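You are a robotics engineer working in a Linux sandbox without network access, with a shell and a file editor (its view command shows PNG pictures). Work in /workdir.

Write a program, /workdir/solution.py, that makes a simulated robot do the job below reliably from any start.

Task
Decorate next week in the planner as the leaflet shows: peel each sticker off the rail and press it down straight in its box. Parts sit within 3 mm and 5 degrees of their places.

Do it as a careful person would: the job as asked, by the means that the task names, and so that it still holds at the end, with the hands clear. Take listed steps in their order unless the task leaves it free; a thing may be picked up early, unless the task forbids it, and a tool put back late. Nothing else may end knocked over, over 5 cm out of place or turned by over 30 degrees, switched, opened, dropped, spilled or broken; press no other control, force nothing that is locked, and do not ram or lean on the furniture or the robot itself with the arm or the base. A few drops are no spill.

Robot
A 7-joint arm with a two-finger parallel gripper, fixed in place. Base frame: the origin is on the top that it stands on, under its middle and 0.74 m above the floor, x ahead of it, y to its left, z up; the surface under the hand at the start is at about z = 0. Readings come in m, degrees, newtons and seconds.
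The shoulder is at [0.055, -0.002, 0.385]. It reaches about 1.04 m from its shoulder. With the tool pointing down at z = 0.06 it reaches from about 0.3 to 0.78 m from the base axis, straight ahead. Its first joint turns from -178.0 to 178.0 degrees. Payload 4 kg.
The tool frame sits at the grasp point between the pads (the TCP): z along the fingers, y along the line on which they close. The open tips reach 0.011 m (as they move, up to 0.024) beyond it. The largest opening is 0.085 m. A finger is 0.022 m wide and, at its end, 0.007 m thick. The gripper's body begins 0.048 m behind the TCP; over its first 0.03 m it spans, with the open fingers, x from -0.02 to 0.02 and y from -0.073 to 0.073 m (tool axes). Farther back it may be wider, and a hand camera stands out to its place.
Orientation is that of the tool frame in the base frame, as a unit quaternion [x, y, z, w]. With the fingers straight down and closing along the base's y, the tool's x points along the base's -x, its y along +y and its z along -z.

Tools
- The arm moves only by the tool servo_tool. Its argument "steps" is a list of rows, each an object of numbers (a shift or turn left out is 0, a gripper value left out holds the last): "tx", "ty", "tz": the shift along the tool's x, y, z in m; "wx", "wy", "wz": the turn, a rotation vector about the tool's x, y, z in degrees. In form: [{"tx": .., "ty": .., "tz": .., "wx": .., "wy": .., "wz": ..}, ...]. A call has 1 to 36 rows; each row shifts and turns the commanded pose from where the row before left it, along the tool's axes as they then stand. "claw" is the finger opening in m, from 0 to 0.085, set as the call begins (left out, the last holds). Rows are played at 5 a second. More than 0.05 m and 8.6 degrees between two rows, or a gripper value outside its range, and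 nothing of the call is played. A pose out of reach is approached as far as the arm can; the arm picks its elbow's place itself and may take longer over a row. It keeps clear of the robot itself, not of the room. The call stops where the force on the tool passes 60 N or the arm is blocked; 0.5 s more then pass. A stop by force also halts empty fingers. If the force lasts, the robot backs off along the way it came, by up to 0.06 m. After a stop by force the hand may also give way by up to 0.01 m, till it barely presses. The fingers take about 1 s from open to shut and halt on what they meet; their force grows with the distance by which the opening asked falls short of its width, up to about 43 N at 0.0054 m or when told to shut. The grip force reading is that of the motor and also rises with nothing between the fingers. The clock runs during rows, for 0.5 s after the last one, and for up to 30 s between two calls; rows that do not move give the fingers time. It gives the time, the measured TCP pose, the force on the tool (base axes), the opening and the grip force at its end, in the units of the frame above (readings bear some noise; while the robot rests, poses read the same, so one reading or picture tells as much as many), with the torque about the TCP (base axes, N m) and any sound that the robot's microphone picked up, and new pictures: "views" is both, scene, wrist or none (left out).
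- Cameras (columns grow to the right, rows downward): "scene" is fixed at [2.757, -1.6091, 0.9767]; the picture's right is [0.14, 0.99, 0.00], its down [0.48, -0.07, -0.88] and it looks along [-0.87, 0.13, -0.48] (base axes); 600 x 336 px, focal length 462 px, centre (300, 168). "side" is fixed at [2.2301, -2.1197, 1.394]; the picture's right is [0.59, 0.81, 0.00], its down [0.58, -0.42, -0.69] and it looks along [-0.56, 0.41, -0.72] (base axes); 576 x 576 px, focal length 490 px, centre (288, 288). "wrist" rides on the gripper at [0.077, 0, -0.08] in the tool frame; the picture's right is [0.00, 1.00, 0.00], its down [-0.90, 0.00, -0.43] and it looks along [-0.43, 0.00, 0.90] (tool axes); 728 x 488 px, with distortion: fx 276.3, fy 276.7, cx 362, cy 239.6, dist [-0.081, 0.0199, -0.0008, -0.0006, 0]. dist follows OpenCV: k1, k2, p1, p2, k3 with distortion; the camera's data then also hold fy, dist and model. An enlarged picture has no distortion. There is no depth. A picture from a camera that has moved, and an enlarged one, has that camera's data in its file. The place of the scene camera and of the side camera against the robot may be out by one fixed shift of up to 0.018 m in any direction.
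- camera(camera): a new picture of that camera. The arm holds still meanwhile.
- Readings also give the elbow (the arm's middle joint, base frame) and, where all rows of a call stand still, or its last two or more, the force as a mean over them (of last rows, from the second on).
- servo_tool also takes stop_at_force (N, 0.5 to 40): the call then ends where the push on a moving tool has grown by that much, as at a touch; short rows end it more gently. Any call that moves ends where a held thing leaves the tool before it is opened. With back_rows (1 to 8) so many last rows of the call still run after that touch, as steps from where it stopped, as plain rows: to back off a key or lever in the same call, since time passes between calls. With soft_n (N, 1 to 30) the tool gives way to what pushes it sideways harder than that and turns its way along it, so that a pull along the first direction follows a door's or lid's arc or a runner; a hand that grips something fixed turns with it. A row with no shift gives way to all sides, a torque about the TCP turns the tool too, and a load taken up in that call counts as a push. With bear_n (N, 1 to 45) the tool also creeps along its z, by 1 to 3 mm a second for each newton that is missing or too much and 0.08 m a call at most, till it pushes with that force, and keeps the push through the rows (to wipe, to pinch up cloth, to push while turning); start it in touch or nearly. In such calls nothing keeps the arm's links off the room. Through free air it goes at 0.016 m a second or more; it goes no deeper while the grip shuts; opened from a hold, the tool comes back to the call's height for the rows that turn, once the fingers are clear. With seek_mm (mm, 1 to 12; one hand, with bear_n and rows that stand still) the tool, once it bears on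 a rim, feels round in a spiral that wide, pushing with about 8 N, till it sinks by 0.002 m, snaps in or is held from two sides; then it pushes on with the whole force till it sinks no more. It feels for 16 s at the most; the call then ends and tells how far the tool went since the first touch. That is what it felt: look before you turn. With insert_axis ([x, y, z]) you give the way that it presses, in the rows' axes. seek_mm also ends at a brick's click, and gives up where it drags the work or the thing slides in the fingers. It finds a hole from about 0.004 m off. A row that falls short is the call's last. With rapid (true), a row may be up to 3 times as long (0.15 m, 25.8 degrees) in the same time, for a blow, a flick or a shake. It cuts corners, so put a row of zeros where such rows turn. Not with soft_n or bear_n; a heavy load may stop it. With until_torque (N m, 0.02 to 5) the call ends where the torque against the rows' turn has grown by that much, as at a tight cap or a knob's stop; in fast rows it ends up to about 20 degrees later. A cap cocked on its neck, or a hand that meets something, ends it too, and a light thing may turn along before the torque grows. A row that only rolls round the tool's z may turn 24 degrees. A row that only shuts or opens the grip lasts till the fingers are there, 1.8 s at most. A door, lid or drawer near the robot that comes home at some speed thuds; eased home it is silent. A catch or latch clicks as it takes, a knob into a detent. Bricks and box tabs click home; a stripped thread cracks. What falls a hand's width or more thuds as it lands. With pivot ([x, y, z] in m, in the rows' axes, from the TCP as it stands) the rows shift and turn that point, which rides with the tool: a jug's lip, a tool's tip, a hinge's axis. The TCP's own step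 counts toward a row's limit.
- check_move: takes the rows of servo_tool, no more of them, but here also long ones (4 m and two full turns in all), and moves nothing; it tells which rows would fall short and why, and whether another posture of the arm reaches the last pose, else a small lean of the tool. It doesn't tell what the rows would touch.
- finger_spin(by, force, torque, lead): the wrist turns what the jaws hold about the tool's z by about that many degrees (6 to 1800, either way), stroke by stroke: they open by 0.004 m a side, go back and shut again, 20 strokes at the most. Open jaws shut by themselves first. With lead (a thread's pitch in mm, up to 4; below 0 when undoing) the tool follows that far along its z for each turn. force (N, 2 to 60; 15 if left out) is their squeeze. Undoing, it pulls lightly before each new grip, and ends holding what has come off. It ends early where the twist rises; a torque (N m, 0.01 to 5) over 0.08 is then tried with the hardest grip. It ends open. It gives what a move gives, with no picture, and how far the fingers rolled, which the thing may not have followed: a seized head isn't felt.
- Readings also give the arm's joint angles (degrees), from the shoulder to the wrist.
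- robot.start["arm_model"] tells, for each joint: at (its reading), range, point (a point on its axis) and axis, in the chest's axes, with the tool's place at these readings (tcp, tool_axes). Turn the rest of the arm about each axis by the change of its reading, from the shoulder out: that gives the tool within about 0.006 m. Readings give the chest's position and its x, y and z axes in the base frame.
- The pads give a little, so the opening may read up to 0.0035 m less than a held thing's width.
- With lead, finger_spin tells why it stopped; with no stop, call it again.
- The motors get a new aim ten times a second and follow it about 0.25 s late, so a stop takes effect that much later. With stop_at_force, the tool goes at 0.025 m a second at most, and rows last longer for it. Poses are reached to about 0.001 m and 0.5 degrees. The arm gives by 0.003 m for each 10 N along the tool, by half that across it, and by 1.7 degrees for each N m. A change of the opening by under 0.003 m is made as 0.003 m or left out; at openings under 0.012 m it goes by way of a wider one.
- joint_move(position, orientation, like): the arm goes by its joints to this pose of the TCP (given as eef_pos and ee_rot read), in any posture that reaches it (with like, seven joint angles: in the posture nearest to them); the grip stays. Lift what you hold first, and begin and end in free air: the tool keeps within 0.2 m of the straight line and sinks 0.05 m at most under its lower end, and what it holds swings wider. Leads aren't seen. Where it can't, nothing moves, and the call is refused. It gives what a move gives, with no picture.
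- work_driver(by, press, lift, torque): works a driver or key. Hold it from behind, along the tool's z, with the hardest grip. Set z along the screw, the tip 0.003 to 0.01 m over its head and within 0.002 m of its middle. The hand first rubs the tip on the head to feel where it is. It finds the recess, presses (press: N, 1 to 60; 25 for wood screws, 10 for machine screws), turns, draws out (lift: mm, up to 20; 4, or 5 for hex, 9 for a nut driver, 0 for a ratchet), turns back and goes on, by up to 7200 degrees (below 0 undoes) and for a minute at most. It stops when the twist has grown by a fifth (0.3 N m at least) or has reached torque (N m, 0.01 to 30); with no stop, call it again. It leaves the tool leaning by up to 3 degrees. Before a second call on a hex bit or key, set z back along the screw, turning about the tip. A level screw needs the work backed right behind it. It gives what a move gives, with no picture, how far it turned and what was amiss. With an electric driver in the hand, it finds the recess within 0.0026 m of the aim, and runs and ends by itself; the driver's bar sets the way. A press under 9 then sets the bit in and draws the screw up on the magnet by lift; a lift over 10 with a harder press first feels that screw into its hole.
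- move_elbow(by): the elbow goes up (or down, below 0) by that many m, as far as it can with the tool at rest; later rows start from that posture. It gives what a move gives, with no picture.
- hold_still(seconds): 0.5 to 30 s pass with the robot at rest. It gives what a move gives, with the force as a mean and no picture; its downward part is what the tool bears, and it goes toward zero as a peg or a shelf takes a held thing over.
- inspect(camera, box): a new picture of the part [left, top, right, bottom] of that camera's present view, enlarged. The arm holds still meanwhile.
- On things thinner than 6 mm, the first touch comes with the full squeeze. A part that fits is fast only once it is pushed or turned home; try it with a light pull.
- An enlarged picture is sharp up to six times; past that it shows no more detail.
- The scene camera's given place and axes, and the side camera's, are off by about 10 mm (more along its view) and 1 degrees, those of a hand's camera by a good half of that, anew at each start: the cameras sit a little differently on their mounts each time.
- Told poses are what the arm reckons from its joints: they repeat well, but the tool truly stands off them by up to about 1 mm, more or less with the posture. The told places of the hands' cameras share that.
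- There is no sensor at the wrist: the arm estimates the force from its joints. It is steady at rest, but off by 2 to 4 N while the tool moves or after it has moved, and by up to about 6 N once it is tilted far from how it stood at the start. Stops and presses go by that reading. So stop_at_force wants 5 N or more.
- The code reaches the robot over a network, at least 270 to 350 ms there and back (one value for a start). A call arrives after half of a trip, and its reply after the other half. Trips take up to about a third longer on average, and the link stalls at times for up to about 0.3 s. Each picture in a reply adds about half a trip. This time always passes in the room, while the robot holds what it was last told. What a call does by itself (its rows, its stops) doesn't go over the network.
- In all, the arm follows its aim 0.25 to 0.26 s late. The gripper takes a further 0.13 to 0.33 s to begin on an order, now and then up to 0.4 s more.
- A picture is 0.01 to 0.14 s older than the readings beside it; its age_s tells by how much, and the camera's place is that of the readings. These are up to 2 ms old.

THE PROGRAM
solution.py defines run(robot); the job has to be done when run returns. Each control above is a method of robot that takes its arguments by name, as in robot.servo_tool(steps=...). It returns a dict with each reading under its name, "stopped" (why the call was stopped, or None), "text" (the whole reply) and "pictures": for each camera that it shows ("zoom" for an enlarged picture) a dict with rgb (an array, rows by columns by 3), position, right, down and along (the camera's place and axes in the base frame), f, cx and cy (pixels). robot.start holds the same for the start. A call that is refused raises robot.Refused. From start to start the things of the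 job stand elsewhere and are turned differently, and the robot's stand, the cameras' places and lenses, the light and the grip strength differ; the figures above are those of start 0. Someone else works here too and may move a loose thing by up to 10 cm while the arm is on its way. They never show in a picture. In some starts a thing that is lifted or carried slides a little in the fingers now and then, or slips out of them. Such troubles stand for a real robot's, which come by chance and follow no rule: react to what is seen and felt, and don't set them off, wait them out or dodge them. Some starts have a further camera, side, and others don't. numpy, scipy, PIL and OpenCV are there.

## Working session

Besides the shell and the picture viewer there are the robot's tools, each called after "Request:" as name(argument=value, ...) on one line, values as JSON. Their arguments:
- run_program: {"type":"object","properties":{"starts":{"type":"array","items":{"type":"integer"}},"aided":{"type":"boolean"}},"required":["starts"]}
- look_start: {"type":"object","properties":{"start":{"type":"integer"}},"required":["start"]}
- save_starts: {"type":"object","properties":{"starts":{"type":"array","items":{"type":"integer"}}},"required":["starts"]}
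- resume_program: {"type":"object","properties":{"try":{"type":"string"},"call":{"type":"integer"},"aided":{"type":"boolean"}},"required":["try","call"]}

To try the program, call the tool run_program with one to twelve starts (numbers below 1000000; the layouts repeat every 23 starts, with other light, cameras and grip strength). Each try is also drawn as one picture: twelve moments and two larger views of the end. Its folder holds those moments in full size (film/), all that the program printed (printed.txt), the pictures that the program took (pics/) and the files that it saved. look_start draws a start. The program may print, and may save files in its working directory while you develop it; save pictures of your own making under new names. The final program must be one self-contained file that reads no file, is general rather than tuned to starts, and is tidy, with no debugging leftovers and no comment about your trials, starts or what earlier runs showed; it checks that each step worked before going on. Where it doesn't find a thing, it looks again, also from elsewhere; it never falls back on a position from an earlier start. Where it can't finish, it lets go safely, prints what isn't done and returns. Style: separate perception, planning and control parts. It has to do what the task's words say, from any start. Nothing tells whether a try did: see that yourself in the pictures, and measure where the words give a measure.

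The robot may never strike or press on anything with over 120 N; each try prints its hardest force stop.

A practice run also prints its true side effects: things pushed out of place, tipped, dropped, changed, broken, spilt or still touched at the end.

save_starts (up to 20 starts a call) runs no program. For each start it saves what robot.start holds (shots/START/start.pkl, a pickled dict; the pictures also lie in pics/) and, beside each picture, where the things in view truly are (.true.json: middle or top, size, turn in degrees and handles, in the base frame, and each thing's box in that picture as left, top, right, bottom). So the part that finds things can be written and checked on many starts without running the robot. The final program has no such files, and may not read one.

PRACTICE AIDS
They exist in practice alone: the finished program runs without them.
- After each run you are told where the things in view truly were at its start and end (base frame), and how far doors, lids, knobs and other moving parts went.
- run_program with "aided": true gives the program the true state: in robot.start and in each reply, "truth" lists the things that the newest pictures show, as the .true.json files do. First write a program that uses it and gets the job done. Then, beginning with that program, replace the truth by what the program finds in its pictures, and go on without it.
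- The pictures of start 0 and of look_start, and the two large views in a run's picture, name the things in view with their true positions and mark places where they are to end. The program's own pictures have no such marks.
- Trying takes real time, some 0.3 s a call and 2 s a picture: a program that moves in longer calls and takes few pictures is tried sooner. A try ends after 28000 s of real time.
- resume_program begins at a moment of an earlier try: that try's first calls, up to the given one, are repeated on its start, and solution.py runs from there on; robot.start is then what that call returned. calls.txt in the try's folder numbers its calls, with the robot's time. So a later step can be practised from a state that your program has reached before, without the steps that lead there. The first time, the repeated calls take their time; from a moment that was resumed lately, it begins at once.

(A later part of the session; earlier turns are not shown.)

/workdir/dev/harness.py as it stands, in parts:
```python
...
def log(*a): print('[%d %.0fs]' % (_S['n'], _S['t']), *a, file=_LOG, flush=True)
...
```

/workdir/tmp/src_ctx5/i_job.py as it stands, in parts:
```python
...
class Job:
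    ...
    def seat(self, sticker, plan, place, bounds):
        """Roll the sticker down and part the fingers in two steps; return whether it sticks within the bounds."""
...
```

View /workdir/pics/a.png

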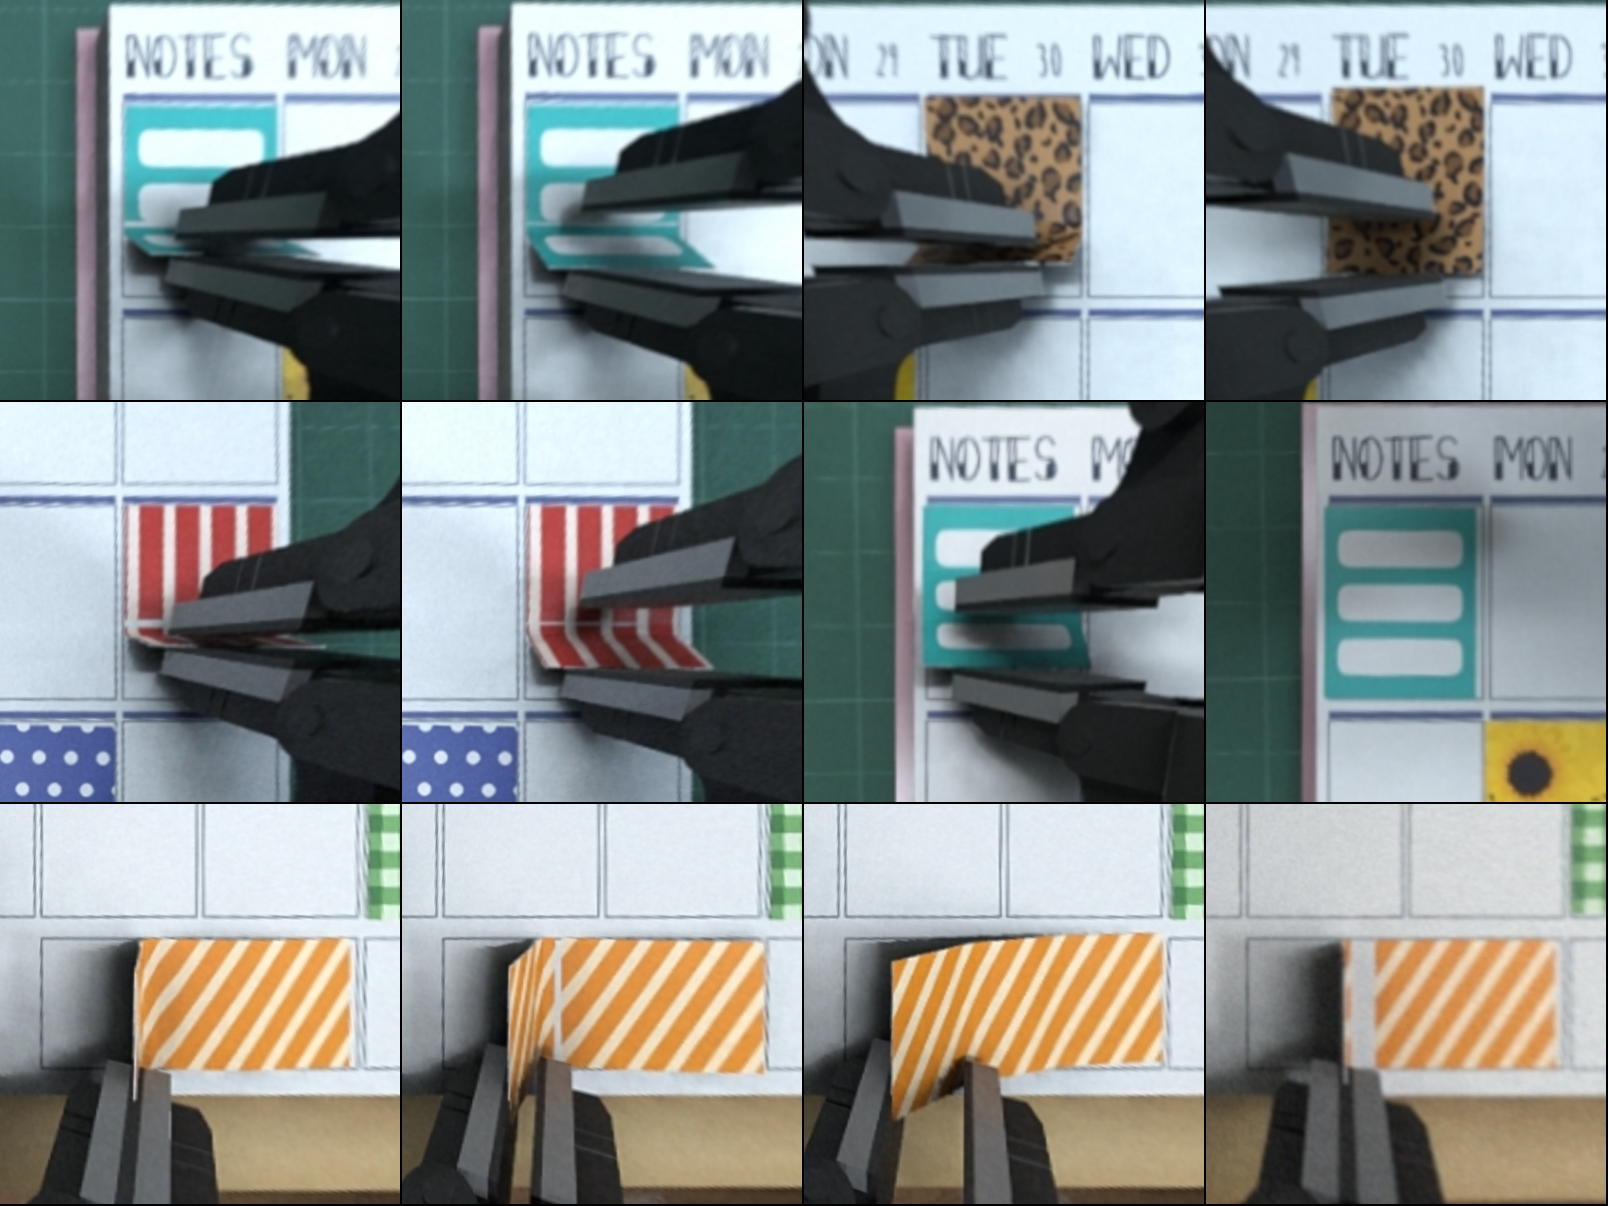

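```bash
cd /workdir; cat tmp/exp32.py | head -60; cat tmp/exp33.py | head -70; cat dev/t56.py | head -40
```

```text
import random
_keep = keep
def keep(v, tag, **k):
    if tag.startswith('seat'): _keep(v, tag, **k)
VARS = ['A', 'A', 'B', 'B', 'C', 'C', 'E']
def tr(sticker):
    t = true_of(sticker)
    return (inverse(_S['job'].page @ sticker.box.place) @ level(*t['centre'], t['yaw']))[:3, 3] * 1000, t['tilt']
def one(job, sticker, hold, place, v, tilt=68):
    hand = job.hand
    hand.move(hold.rolling(place, tilt)[4:], 0.003)
    seat = hold.seating(place, tilt)
    for spare in (0.0017, 0.0037, 0.0057, 0.0077):
        deep = shift(z=-0.0018 - spare) @ seat[-1]
        hand._follow(seat + [deep, deep] if spare < 0.002 else [deep, deep], 0.005)
        if hand.pose[2, 3] - deep[2, 3] > 0.0018: break
    dz = hand.pose[2, 3] - seat[-1][2, 3]
    if v == 'E':
        hand._play([shift(z=hand.pose[2, 3] - hand.aim[2, 3] - 0.0005) @ hand.aim] * 2)
    if v in 'BC':
        up = shift(z=dz)
        hand.move([up @ p for p in seat[::-1] + hold.rolling(place, tilt)[:3:-1]], 0.003)
        slope = np.degrees(np.arcsin((0.0009 if v == 'B' else 0.0027) / hold.piece))
        last = hold.bent(place, tilt, slope, 0)
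        hand.move([up @ p for p in hold.rolling(place, tilt)[4:] + [q for q in seat if q[2, 3] > last[2, 3]] + [last, last]], 0.003)
    z1 = hand.pose[2, 3] - seat[-1][2, 3]
    e0 = job.measure(sticker, hold.lying)
    p0, t0 = tr(sticker)
    out, t = [], t0
    for opening in (hold.LOOSE, hold.PARTED):
        hand.grip(opening)
        try: job.measure(sticker, hold.lying)
        except Trouble: out.append('unseen')
        p, t = tr(sticker)
        out.append('%.1f/%g' % (p[1] - p0[1], t))
        if p[1] - p0[1] > 0.7 or p[1] - p0[1] < -5: break
    log('TRIAL', v, 'dz %.1f z1 %.1f t0 %g' % (dz * 1000, z1 * 1000, t0), 'd', ' '.join(out))
    if len(out) > 1: hand.grip(hold.LOOSE)
    here = job.page @ sticker.box.place
    lift = min(hold.piece * np.sin(np.radians(min(t, 17))), 0.0045)
    hand.move([hold.pose(place, tilt, 0, lift)] * 2, 0.003)
    true_place = inverse(job.page) @ place @ inverse(between(np.eye(4), e0, 0.6))
    hand.grip(0.0)
    hand.move([p for p in seat[::-1] + hold.rolling(place, tilt)[:3:-1] if p[2, 3] > hand.pose[2, 3]], 0.003)
    if hand.opening < 0.0002: raise Trouble('gone')
    job.track(hand.look(), sticker)
    return job.page @ true_place
def decorate(job):
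    job.survey()
    hand = job.hand
    rng = random.Random(int(abs(hand.posture[0]) * 1000))
    order = [s for n in ('yellow', 'red', 'teal', 'green', 'blue') for s in job.on_rail if s.box and _NAMES[s.box.name] == n]
    todo = []
    for sticker in order:
        plan = plan_sticker(job.room(without=sticker), hand.posture, job.rail @ sticker.place, job.page @ sticker.box.place, plans_for(TALL, holds_for(TALL)))
        if plan is None or abs(plan.hold.skew) > 26 or plan.lay_tilt != 68: continue
        try:
            plan = job.peel(sticker, [])
            hold, tilt = plan.hold, 68
            hand.move([hold.hanging(job.page @ sticker.box.place, tilt, 0.08)], 0.045)
import random
_keep = keep
def keep(v, tag, **k):
    pass
VARS = ['A', 'H', 'L', 'LL', 'P']
import copy
def tr(sticker):
    t = true_of(sticker)
    return (inverse(_S['job'].page @ sticker.box.place) @ level(*t['centre'], t['yaw']))[:3, 3] * 1000, t['tilt']
def hold_of(hold, v):
    h = copy.copy(hold)
    if v == 'LL': h.grip = shift(0, -0.002, 0) @ hold.grip
    return h
def one(job, sticker, hold0, place, v, nxt):
    hand, hold = job.hand, hold_of(hold0, v)
    tilt = {'L': 56, 'LL': 47}.get(v, 68)
    give = 0.005 if v == 'H' else 0.0018
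    seat = hold.seating(place, tilt)
    for spare in (0.0017, 0.0037, 0.0057, 0.0077):
        deep = shift(z=-give - spare) @ seat[-1]
        hand._follow(hold.rolling(place, tilt)[4:] + seat + [deep, deep] if spare < 0.002 else [deep, deep], 0.005)
        if hand.pose[2, 3] - deep[2, 3] > give: break
    dz = hand.pose[2, 3] - seat[-1][2, 3]
    e0 = job.measure(sticker, hold.lying)
    p0, t0 = tr(sticker)
    z0 = hand.pose[2, 3]
    if v == 'P': hand._play([shift(z=-0.002) @ hand.aim] + [shift(z=-0.004) @ hand.aim] * 2, claw=hold.LOOSE)
    else: hand.grip(hold.LOOSE)
    z1, F = hand.pose[2, 3], hand.reading['wrist_force'][2]
    hand.look()
    p, t = tr(sticker)
    log('TRIAL', v, 'dz %.1f z1 %.1f t0 %g' % (dz * 1000, (z1 - z0) * 1000, t0), 'd', '%.1f/%g' % (p[1] - p0[1], t))
    lift = min(hold.piece * np.sin(np.radians(t)) * 1.3, 0.0055)
    hand._follow([hold_of(hold0, nxt).pose(place, tilt, 0, lift)] * 2, 0.004)
    true_place = inverse(job.page) @ place @ inverse(between(np.eye(4), e0, 0.6))
    hand.grip(0.0)
    hand._follow([p for p in seat[::-1] + hold.rolling(place, tilt)[:3:-1] if p[2, 3] > hand.pose[2, 3]], 0.004)
    if hand.opening < 0.0002: raise Trouble('gone')
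    return job.page @ true_place
def decorate(job):
    job.survey()
    hand = job.hand
    rng = random.Random(int(abs(hand.posture[0]) * 1000))
    order = [s for n in ('yellow', 'red', 'teal', 'green', 'blue', 'pink', 'brown') for s in job.on_rail if s.box and _NAMES[s.box.name] == n]
    todo = ['A']
    for sticker in order:
        plan = plan_sticker(job.room(without=sticker), hand.posture, job.rail @ sticker.place, job.page @ sticker.box.place, plans_for(TALL, holds_for(TALL)))
        if plan is None or abs(plan.hold.skew) > 31 or plan.lay_tilt != 68: continue
        try:
            plan = job.peel(sticker, [])
            hold, tilt = plan.hold, 68
            hand.move([hold.hanging(job.page @ sticker.box.place, tilt, 0.08)], 0.045)
            job.track(hand.look(), sticker)
            place = job.page @ sticker.box.place @ inverse(hold.slack(plan.pick_tilt))
            hand.move([hold.hanging(place, tilt, 0.006)] + hold.rolling(place, tilt)[:1])
            hand.move(hold.rolling(place, tilt)[:5], 0.006)
            while _time.time() - _S['t0'] < 3000:
                if len(todo) < 2:
                    more = list(VARS); rng.shuffle(more); todo += more
                place = one(job, sticker, hold, place, todo[0], todo[1]); todo.pop(0)
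                if apart(place, job.page @ sticker.box.place)[1] > 5:  # turned in the grip: take another
                    hand.move(hold.rolling(place, tilt)[4:] + hold.seating(place, tilt), 0.005); hand.grip(0.013)
                    hand.move(hold.leaving(place, tilt), 0.004)
                    raise Trouble('turned')
            hand.grip(0.0); hand.rise(0.15)
            return
        except job.failures as t:
            hand.grip(0.0); hand.rise(0.15)
            if hand.opening >= 0.0002 or _time.time() - _S['t0'] > 2600: return
            job.on_page.append(sticker)
import glob,re,sys,collections
import numpy as np
R=collections.defaultdict(list)
for d in sorted(glob.glob('/workdir/runs/%s*'%sys.argv[1])):
    first=False
    for l in open(d+'/log.txt'):
        if '=====' in l: first=True
        if 'TROUBLE' in l: print(d[-7:],l.strip()[:80])
        m=re.search(r'\[(\d+).*TRIAL (\S+) dz (\S+) z1 (\S+) t0 (\S+) d (.*)',l)
        if m:
            o=[x for x in m[6].split() if x!='unseen']; dy=[float(x.split('/')[0]) for x in o]; t=[float(x.split('/')[1]) for x in o]
            R[m[2]].append((d[-2:].strip('t')+':'+m[1]+('F' if first else ''),float(m[3]),float(m[4]),float(m[5]),dy,t,'unseen' in m[6])); first=False
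for v,rs in sorted(R.items()):
    bad=[r for r in rs if r[4][-1]>0.7 or r[4][-1]<-5]
    print(v,len(rs),'bad',len(bad),'dz',np.percentile([r[1] for r in rs],[10,50,90]),'t0',np.percentile([r[3] for r in rs],[10,50,90]),'t1>5: %.2f'%np.mean([r[5][0]>5 for r in rs]),'dy5',np.percentile([r[4][0] for r in rs],[10,50,90]))
    for r in bad: print('    ',*r)
```

```bash
cd /workdir/dev; cat > t86.py <<'EOF'
import glob,re,sys,collections,numpy as np
for run in sys.argv[1:]:
  rel=[]
  for d in sorted(glob.glob('/workdir/runs/%s*'%run)):
    cur=None
    for l in open(d+'/log.txt'):
        if '=====' in l: name=l.split()[3]
        m=re.search(r'\] plan (\S+) side \S+ tilts \d+/(\d+)',l)
        if m: plan=m[1]+'/'+m[2]
        m=re.search(r'\] slope (\S+)',l)
        if m and cur and 'P' in cur: cur['P'][3]=float(m[1])
        m=re.search(r'\] (seat(\d+)|lies) \S+ \((\S+) (\S+) \S+ \| (\S+)\) a(\d+)',l)
        if not m: continue
        t=re.search(r'\) t(\d+) ',l); lag=re.search(r'lag (\S+)',l)
        k='L' if m[1]=='lies' else 'S' if int(m[2])<2 else 'O' if int(m[2])<8 else 'P'
        x,y=float(m[3]),float(m[4]); h=int(plan.split('/')[0]); f={0:y,90:-x,-90:x}[h]
        e=[f,float(m[5]),int(m[6]),float(t[1]) if t else np.nan,float(lag[1]) if lag else np.nan]
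        if k=='S': cur=dict(id=d[14:]+' '+name+' '+plan,S=e); rel.append(cur)
        elif cur and k not in cur: cur[k]=e
  print('##',run,'opened',sum('O' in r for r in rel),'parted',sum('P' in r for r in rel),'left',sum('L' in r and 'P' in r for r in rel))
  for a,b in ('SO','OP','PL'):
    R=[r for r in rel if a in r and b in r and min(r[a][2],r[b][2])>40]; J=[r for r in R if abs(r[b][0]-r[a][0])>1.6]
    print('  ',a,b,len(J),'/',len(R),' '.join('%+.1f(t%.0f>%.0f%s)'%(r[b][0]-r[a][0],r[a][3],r[b][3],'w' if ' 0/' not in r['id'] else '') for r in J)[:330])
  R=[r for r in rel if 'P' in r and 'L' in r]; print('   t at P before leaving',collections.Counter('0' if r['P'][3]<3 else 'mid' if r['P'][3]<12 else 'up' if r['P'][3]>=12 else '?' for r in R))
EOF
python3 t86.py 029 030 031 032 034 046 050; python3 t56.py 032 | tail -12;  python3 t56.py 033 | tail -12
```

```text
## 029 opened 58 parted 55 left 54
   S O 4 / 57 +3.5(t0>13) +3.2(t1>13) +6.0(t0>15) -3.5(t2>0)
   O P 1 / 49 +3.8(t0>12)
   P L 0 / 49 
   t at P before leaving Counter({'mid': 34, 'up': 13, '0': 7})
## 030 opened 78 parted 64 left 64
   S O 12 / 78 +3.2(t4>16) +7.5(t0>14) +2.7(t2>10) +6.7(t3>15) +2.3(t0>12) +3.0(t0>10) +3.8(t0>12) +3.0(t0>14) +2.5(t0>12) +5.0(t0>13) +2.9(t2>12) +2.3(t0>14)
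   O P 0 / 57 
   P L 0 / 57 
   t at P before leaving Counter({'mid': 30, 'up': 22, '0': 12})
## 031 opened 88 parted 81 left 0
   S O 1 / 88 +1.7(t19>20)
   O P 3 / 81 +1.7(t14>28) +2.2(t11>23) +5.5(t20>18)
   P L 0 / 0 
   t at P before leaving Counter()
## 032 opened 190 parted 170 left 0
   S O 32 / 190 +5.3(t10>17) +3.3(t2>6) +2.8(t3>11) -1.7(t13>8) -1.7(t8>31) +2.3(t1>7) +3.0(t10>14) +4.0(t7>17) +3.0(t4>0) +8.7(t14>19) +2.7(t10>25) +4.8(t7>28) +5.7(t0>16) +4.7(t9>17) +3.3(t2>13) +4.3(t0>11) -2.4(t2>13) +2.0(t0>0) -1.7(t3>0) +2.0(t0>6) +1.7(t6>10) +5.5(t11>21) +8.3(t8>18) +6.7(t6>16) +3.3(t8>14) +3.3(t21>25) +4.3(t12>18) +4.9(
   O P 8 / 168 +5.2(t1>7) +8.7(t11>15) +2.3(t14>16) +5.8(t0>15) +2.8(t21>21) +9.3(t8>16) +6.2(t21>5) +2.0(t12>22)
   P L 0 / 0 
   t at P before leaving Counter()
## 034 opened 72 parted 69 left 68
   S O 3 / 72 +2.3(t1>0) +4.6(t0>0w) -1.7(t3>0)
   O P 1 / 63 +1.7(t0>11)
   P L 1 / 63 +2.3(t0>1)
   t at P before leaving Counter({'0': 36, 'up': 22, 'mid': 10})
## 046 opened 23 parted 24 left 24
   S O 1 / 23 -2.7(t0>0)
   O P 0 / 23 
   P L 0 / 24 
   t at P before leaving Counter({'0': 15, 'up': 7, 'mid': 2})
## 050 opened 102 parted 99 left 78
   S O 3 / 102 +1.7(tnan>nanw) +1.7(tnan>nan) -1.8(tnan>nan)
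   O P 1 / 93 +2.8(tnan>nan)
   P L 2 / 74 +2.5(t-2>nan) +4.6(t-1>nan)
   t at P before leaving Counter({'0': 33, 'up': 32, '?': 13})
     3:391 0.4 3.7 5.0 [47.4] [1.0] True
     39:164 -0.1 3.4 11.0 [1.2] [21.0] False
     39:245 -0.6 3.1 21.0 [1.0] [25.0] False
     39:352 -2.4 1.2 12.0 [0.9] [18.0] False
     4:62 2.2 5.7 9.0 [-0.2, 2.7] [21.0, 5.0] False
E 26 bad 6 dz [-3.  -1.1  0.9] t0 [0.  0.  4.5] t1>5: 0.46 dy5 [-1.7 -0.8  1.1]
     3:96 0.2 -0.9 2.0 [1.0] [13.0] False
     3:146 -0.4 -0.5 0.0 [1.2] [11.0] False
     3:342 -4.1 -4.1 0.0 [1.1] [6.0] False
     39:225 0.6 0.6 6.0 [1.1] [16.0] False
     4:351 1.8 3.2 6.0 [1.4] [16.0] False
     6:187 -0.6 0.3 0.0 [0.9] [15.0] False
     6:171 0.2 -0.1 0.0 [1.0] [13.0] False
     6:380 -0.3 -0.1 5.0 [1.1] [14.0] False
LL 56 bad 5 dz [-2.7  -1.45  1.4 ] t0 [0.  0.5 7.5] t1>5: 0.50 dy5 [-1.  -0.7  0. ]
     1:57 -0.0 0.0 0.0 [7.0] [0.0] False
     16:82 -0.9 0.2 0.0 [1.0] [11.0] False
     16:245 -1.2 0.2 2.0 [1.0] [11.0] False
     18:338 -1.3 0.5 0.0 [1.4] [14.0] False
     6:96 -2.0 0.3 0.0 [1.0] [8.0] False
P 57 bad 3 dz [-4.3  -1.4   0.68] t0 [0. 0. 0.] t1>5: 0.05 dy5 [-2.04 -1.    0.  ]
     16:159 -4.1 -0.1 0.0 [1.9] [0.0] False
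     16:374 -4.1 -0.2 0.0 [1.0] [0.0] False
     16:383 -4.2 -0.2 0.0 [1.8] [1.0] False
```

```bash
cd /workdir; grep -E "^ *(40|46|47|49)\b" runs/046_start47/calls.txt | cut -c1-420; grep -h "seat0" runs/034*/log.txt runs/046*/log.txt runs/050*/log.txt | grep -o "lag .*" | awk '{print $2}' | sort -n | awk '{a[NR]=$1} END{print NR, a[int(NR*.05)], a[int(NR*.5)], a[int(NR*.8)], a[int(NR*.9)], a[int(NR*.95)], a[int(NR*.98)], a[NR]}';  grep -h "presses" runs/034*/log.txt runs/046*/log.txt runs/050*/log.txt | awk '{print $4}' | cut -d/ -f1 | sort -n | awk '{a[NR]=$1} END{print NR, a[int(NR*.02)], a[int(NR*.1)], a[int(NR*.5)], a[int(NR*.8)], a[int(NR*.9)], a[int(NR*.95)], a[int(NR*.98)], a[NR]}'
```

```text
40 95.6 s camera
46 105.8 s servo_tool
47 107.2 s servo_tool
49 112.1 s joint_move
317 -0.7 0.3 0.9 1.2 1.6 2.2 6.5
171 -3.1 -0.9 0.3 1.4 1.9 2.3 3.0 3.7
```

```bash
cd /workdir; wc -l src/*; cat src/i_job.py
```

```text
  101 src/a_head.py
   77 src/b_things.py
    5 src/build.sh
   82 src/c_view.py
  234 src/d_search.py
  327 src/e_find.py
  164 src/f_arm.py
  216 src/g_plan.py
  124 src/h_hand.py
  345 src/i_job.py
 1675 total


DOWN = np.array([0.0, 0.0, -1.0])


def slanted(pose, heading, slant):
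    """A downward direction, slanted toward a heading in the given frame."""
    return (pose @ turn("z", heading) @ turn("y", -slant))[:3, :3] @ DOWN


class Job:
    SAFE_HEIGHT = 0.42
    GUARD_FORCE = 12.0
    SEAT_GIVE, DAB_GIVE = 0.0018, 0.006  # how far the arm gives: about 4 N and 12 N
    SEAT_FOLLOW = 0.004  # how much deeper it aims as the fingers open
    CORRECTION = 0.7  # the share of a seen error that the next try makes up for
    # Distances and angles from its box: for a sticker to be let go (try by try), what that may add, and when it is done.
    LET_GO, SETTLING, DONE = [(0.0015, 2.5), (0.0017, 2.8), (0.002, 3.2)], (0.0005, 1.0), (0.003, 5.0)

    def __init__(self, robot):
        self.hand = Hand(robot)
        self.failures = (Trouble, robot.Refused)
        self.start_views = [View(picture, None, self.hand.pose if name == "wrist" else None, self.hand.opening)
                            for name, picture in robot.start["pictures"].items()]
        self.page = self.rail = None
        self.pictured = {}  # the leaflet's faces by box
        self.on_rail, self.on_page = [], []
        self.results = {}  # by box: how far its sticker lies from it

    @property
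    def filled(self):
        return [sticker.box for sticker in self.on_page]

    def room(self, without=None):
        return Room(self.hand.model, self.page, self.rail, [sticker for sticker in self.on_rail if sticker is not without])

    def view_from(self, point, distance, direction, across=None, near=None, span=None):
        """Take the camera to see a point and look; None if the arm cannot."""
        room = self.room()
        posture = plan_view(room, self.hand.posture if near is None else near, point, distance, direction, across)
        if posture is None:
            return None
        try:
            self.hand.travel(room, posture)
        except Trouble:
            return None
        return self.hand.look() if span is None else self.hand.look(point, span)

    # -------------------------------------------------------------------------------------------- survey

    def search_spots(self):
        """Frames over which to look for the planner, the likeliest first."""
        if self.page is not None:
            yield from [self.page @ level(x, y, 0, yaw) for x, y, yaw in ((0, 0.04, 0), (0.1, 0, 20), (-0.1, 0, -20), (0, 0.1, 45))]
            return
        yield from likely_planners(self.start_views, 0.75)
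        for heading in (0, 45, -45):  # look out from over the robot's own stand, as walls may be near
            ahead = turn("z", heading) @ shift(0.55, 0, PAGE_HEIGHT)
            yield from likely_planners([self.view_from(ahead[:3, 3], 0.6, slanted(ahead, 0, 25), ahead[:3, 1])], 0.6)

    def overlooks(self):
        """Views from high above in which the planner is found."""
        self.hand.rise(self.SAFE_HEIGHT if self.page is None else 0.2)
        for spot in self.search_spots():
            view = self.view_from(spot[:3, 3], 0.5, DOWN, spot[:3, 0])
            page = view and spot_planner(view, spot[:2, 3], self.filled)
            if page is not None:
                self.page = flattened(page, PAGE_HEIGHT if self.page is None else self.page[2, 3])
                yield view

    def calibrate_camera(self):
        """Learn how the wrist camera sits from views of the pages from several sides."""
        for attempt in range(4):
            if next(self.overlooks(), None) is None:
                raise Trouble("the planner is not found")
            self.rail = self.page @ RAIL_FROM_PLANNER
            views = [self.view_from(self.page[:3, 3], 0.26, slanted(self.page, 144 * i + 18 * attempt, 25), (self.page @ turn("z", 45 * i))[:3, 0])
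                     for i in range(5)]
            page = learn_mount(self.hand.mount, [view for view in views if view], self.page)
            if page is not None:
                self.page = page
                return
        raise Trouble("the views of the planner do not agree")

    def get_bearings(self):
        """Find the planner and the rail anew, as they may have been moved."""
        for view in self.overlooks():
            guess = self.page @ RAIL_FROM_PLANNER
            rail = find_rail(view, guess)
            if rail is None:
                view = self.view_from(guess[:3, 3], 0.45, DOWN, guess[:3, 0])
                rail = view and find_rail(view, guess)
            if rail is not None:
                self.rail = rail
                break
        else:
            raise Trouble("the planner and the rail are not found")
        view = self.view_from(self.page[:3, 3], 0.3, DOWN, self.page[:3, 0])
        page = view and find_planner(view, self.page, self.filled)[0]
        if page is not None:
            self.page = flattened(page, self.page[2, 3])

    def study_leaflet(self, attempt):
        """Read the leaflet; each attempt begins from another side."""
        middle = flattened(self.rail @ shift(0, LEAFLET_BEHIND_RAIL), LEAFLET_MIDDLE_HEIGHT)
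        sides = [(0.42, 90, 50), (0.5, 70, 35), (0.5, 110, 35), (0.55, 90, 20)]
        for distance, heading, slant in np.roll(sides, -attempt, 0):
            view = self.view_from(middle[:3, 3], distance, slanted(middle, heading, slant), middle[:3, 0])
            face = view and find_leaflet(view, self.rail)
            pictured = None if face is None else read_leaflet(view, face)
            if pictured:
                self.pictured = pictured
                return
        raise Trouble("the leaflet cannot be read")

    def study_rail(self):
        """Find the stickers on the rail and their boxes; return whether the two match one to one."""
        wanted = {box: face for box, face in self.pictured.items() if box not in self.filled}
        found, left = [], list(wanted)
        for x, distance in ((-0.17, 0.32), (0.17, 0.32), (0.0, 0.4), (0.26, 0.28), (-0.26, 0.28)):
            view = self.view_from(apply(self.rail, (x, 0, 0)), distance, DOWN, self.rail[:3, 0])
            found += find_stickers(view, self.rail, found) if view else []
            left = assign_boxes(found, wanted)
            if not left:
                break
        self.on_rail = sorted(found, key=lambda sticker: sticker.place[0, 3])
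        return not left and all(sticker.box for sticker in found)

    def survey(self):
        self.calibrate_camera()
        for attempt in range(3):
            self.get_bearings()
            self.study_leaflet(attempt)
            if self.study_rail():
                return

    # ------------------------------------------------------------------------------------------ one sticker

    def peel(self, sticker, tried):
        """Pinch a sticker's end and roll it off the rail; return the plan for it."""
        hand, seat = self.hand, self.rail @ sticker.place
        plan = plan_sticker(self.room(without=sticker), hand.posture, seat, self.page @ sticker.box.place,
                            plans_for(sticker.size, holds_for(sticker.size, tried)))
        if plan is None:
            raise Trouble("the arm has no way to carry it")
        hold, tilt = plan.hold, plan.pick_tilt
        tried.append(hold)
        view = self.view_from(seat[:3, 3], 0.2, DOWN, near=plan.posture, span=0.11)
        source, look = find_on_rail(view, self.rail, sticker) if view else (None, None)
        if source is None:
            raise Trouble("it is not where it was on the rail")
        sticker.look = look
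        before = hold.before(source, tilt)
        hand.travel(self.room(), plan.posture)
        try:
            for pose in (shift(z=0.05) @ before, before):
                hand.move([pose], 0.01, stop_at_force=self.GUARD_FORCE, claw=hold.opening(tilt))
                if not is_on_rail(hand.look(), source, sticker):
                    raise Trouble("it has moved")
            hand.move([hold.pose(source, tilt)], 0.005, stop_at_force=self.GUARD_FORCE)
            hand.grip(0.0)
            if hand.opening > 0.003:
                raise Trouble("the fingers do not shut on it")
        except self.failures:
            hand.grip(hold.opening(tilt))
            hand.move([shift(z=max(hand.pose[2, 3] - before[2, 3], 0)) @ before, shift(z=0.05) @ before], 0.01)
            raise
        try:
            self.roll_up(hold, source, tilt, 0.025)
        except self.failures:
            hand.rise(0.18)
        if not hand.holds:
            raise Trouble("the fingers are empty")
        self.on_rail.remove(sticker)
        return plan

    def roll_up(self, hold, place, tilt, height):
        """Roll a held sticker off what it lies on."""
        path = hold.rolling(place, tilt) + hold.seating(place, tilt)
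        self.hand.move([pose for pose in path[::-1] if pose[2, 3] > self.hand.pose[2, 3]] + [hold.hanging(place, tilt, height)], 0.006)

    def track(self, view, sticker):
        """The planner's frame in a view from near a sticker's box."""
        page = track_planner(view, self.page, self.filled + [sticker.box])
        if page is None:
            raise Trouble("the planner is not where it was")
        self.page = flattened(page, self.page[2, 3])
        return page

    def locate(self, view, sticker, part):
        """The frame of a sticker's box in a view, and the sticker's frame against it."""
        page = self.track(view, sticker)
        error = offset_in_box(view, page, sticker, self.filled, part)
        if error is None:
            raise Trouble("it is not seen in its box")
        return page @ sticker.box.place, error

    def measure(self, sticker, part=everything):
        """Look how a sticker lies against its box."""
        return self.locate(self.hand.look(), sticker, part)[1]

    def let_go(self, sticker, hold, seat, bounds, picky):
        """Seat the sticker and part the fingers in two steps, for as long as it stays within the bounds; return
        whether it lies well, and how. Pushing on as they open keeps the sticker from springing up."""
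        self.hand.press([seat], seat, self.SEAT_GIVE)
        for opening, sink in ((hold.LOOSE, self.SEAT_FOLLOW), (hold.PARTED, -self.SEAT_FOLLOW)):
            self.hand.grip(opening, sink)
            view = self.hand.look()
            box, error = self.locate(view, sticker, hold.lying)
            if not within(error, bounds):
                return False, error
        ajar = picky and hold.AJAR[0] <= seen_middle_slope(view, box @ error, sticker, hold) <= hold.AJAR[1]
        return not ajar, error

    def take_back(self, hold, place, tilt):
        """Shut the fingers on a sticker's end again, if they have parted."""
        if self.hand.opening > hold.LOOSE / 2:
            self.hand.move([hold.pose(place, tilt, up=0.0015)], 0.004)
            self.hand.grip(0.0)

    def lay(self, sticker, plan, all_bounds):
        """Roll the held sticker into its box, and again till it lies within the bounds of that try; then draw
        the fingers off it. If it never lies well, they keep it."""
        hand, hold, tilt = self.hand, plan.hold, plan.lay_tilt
        hand.move([hold.hanging(self.page @ sticker.box.place, tilt, 0.08)], 0.045)
        self.track(hand.look(), sticker)
        place = self.page @ sticker.box.place @ inverse(hold.slack(plan.pick_tilt))
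        hand.move([hold.hanging(place, tilt, 0.006)] + hold.rolling(place, tilt)[:1])
        try:
            hand.move(hold.rolling(place, tilt) + hold.seating(place, tilt), 0.006)
            for bounds in all_bounds:
                error = self.measure(sticker, hold.lying)
                if within(error, bounds):
                    lies_well, error = self.let_go(sticker, hold, hold.pose(place, tilt), np.add(bounds, self.SETTLING),
                                                   picky=bounds in self.LET_GO[:-1])
                    if lies_well:
                        break
                better = inverse(self.page) @ place @ inverse(between(np.eye(4), error, self.CORRECTION)) @ hold.outward(-hold.CREEP)
                self.take_back(hold, place, tilt)
                if not hand.holds:
                    raise Trouble("it has left the fingers")
                hand.move(hold.seating(place, tilt)[::-1] + hold.rolling(place, tilt)[:3:-1], 0.003)
                self.track(hand.look(), sticker)
                place = self.page @ better
                hand.move(hold.rolling(place, tilt)[4:] + hold.seating(place, tilt), 0.004)
            else:
                raise Trouble("it does not stay in its box")
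        except self.failures:
            self.take_back(hold, place, tilt)
            self.roll_up(hold, place, tilt, 0.08)
            raise
        away, above = hold.leaving(place, tilt)
        hand.move([hold.pose(place, tilt), away], 0.003)
        hand.move([above])

    def put_in_box(self, sticker, plan):
        """Lay the held sticker, starting over while it is still in the fingers. The last try lets it go however it lies."""
        for attempt, all_bounds in enumerate([self.LET_GO] * 3 + [self.LET_GO + [(1.0, 180.0)]]):
            try:
                if attempt:
                    plan = self.return_to_box(sticker, plan)
                self.lay(sticker, plan, all_bounds)
            except self.failures as trouble:
                print(f"{sticker.box.name}: {trouble}")
            self.hand.grip(0.0)
            if not self.hand.holds:
                return
        raise Trouble(f"the sticker for {sticker.box.name} stays in the fingers")

    def return_to_box(self, sticker, former):
        """Find the planner anew and bring the held sticker over its box; return the plan for laying it."""
        self.get_bearings()
        room = self.room()
        plans = [(cost, plan) for cost, plan in plans_for(sticker.size, [(0.0, former.hold)]) if plan.pick_tilt == former.pick_tilt]
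        plan = plan_sticker(room, self.hand.posture, None, self.page @ sticker.box.place, plans)
        if plan is None:
            raise Trouble("the arm has no way to lay it")
        self.hand.travel(room, plan.posture)
        return plan

    def press_down(self, sticker, hold):
        """Press each piece of the lying sticker with the shut fingers, and see where it ends."""
        hand, room = self.hand, self.room()
        posture = plan_dabs(room, hand.posture, hold, self.page @ sticker.box.place)
        if posture is None:
            raise Trouble("the arm cannot press it")
        hand.travel(room, posture)
        lookout, error = hand.aim, self.measure(sticker)
        dabs = [dab_pose(lookout[:3, :3], point) for point in apply(self.page @ sticker.box.place @ error, hold.dab_points())]
        hand.move([shift(z=0.02) @ dabs[0], shift(z=0.005) @ dabs[0]])
        hand.press([], dabs[0], self.DAB_GIVE, 0.013)  # briskly, so that it lies flat before its glue takes
        for last, dab in zip(dabs, dabs[1:]):
            hand.press([shift(z=0.005) @ last, shift(z=0.005) @ dab], dab, self.DAB_GIVE)
        hand.move([dabs[-1], shift(z=0.02) @ dabs[-1], lookout])
        self.results[sticker.box] = self.measure(sticker)

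    def make_fast(self, sticker, hold):
        for attempt in range(3):
            try:
                if attempt:
                    self.get_bearings()
                return self.press_down(sticker, hold)
            except self.failures as trouble:
                print(f"{sticker.box.name}: {trouble}")

    # ------------------------------------------------------------------------------------------- all stickers

    def decorate(self):
        """Do the tall stickers first, as they are in the way of the fingers that take the wide ones."""
        self.survey()
        failed, tried = dict.fromkeys(self.pictured, 0), {box: [] for box in self.pictured}
        while waiting := [sticker for sticker in self.on_rail if sticker.box and failed[sticker.box] < 4]:
            sticker = min(waiting, key=lambda sticker: failed[sticker.box] + 1.5 * (sticker.size == WIDE))
            try:
                plan = self.peel(sticker, tried[sticker.box])
            except self.failures as trouble:
                print(f"{sticker.box.name}: {trouble}")
                failed[sticker.box] += 1
                self.get_bearings()
                self.study_rail()
                continue
            self.put_in_box(sticker, plan)
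            self.on_page.append(sticker)
            self.make_fast(sticker, plan.hold)

    def stand_clear(self):
        self.hand.grip(0.04)
        self.hand.rise(0.25)

    def report(self):
        undone = [box.name for box in self.pictured if box not in self.results or not within(self.results[box], self.DONE)]
        if not self.pictured:
            print("Not done: no sticker is placed.")
        else:
            print("Not done: " + ", ".join(undone) if undone else f"Done: all {len(self.pictured)} stickers are in their boxes.")


def run(robot):
    job = Job(robot)
    for step in (job.decorate, job.stand_clear):
        try:
            step()
        except job.failures as trouble:
            print("Stopped:", trouble)
    job.report()
```

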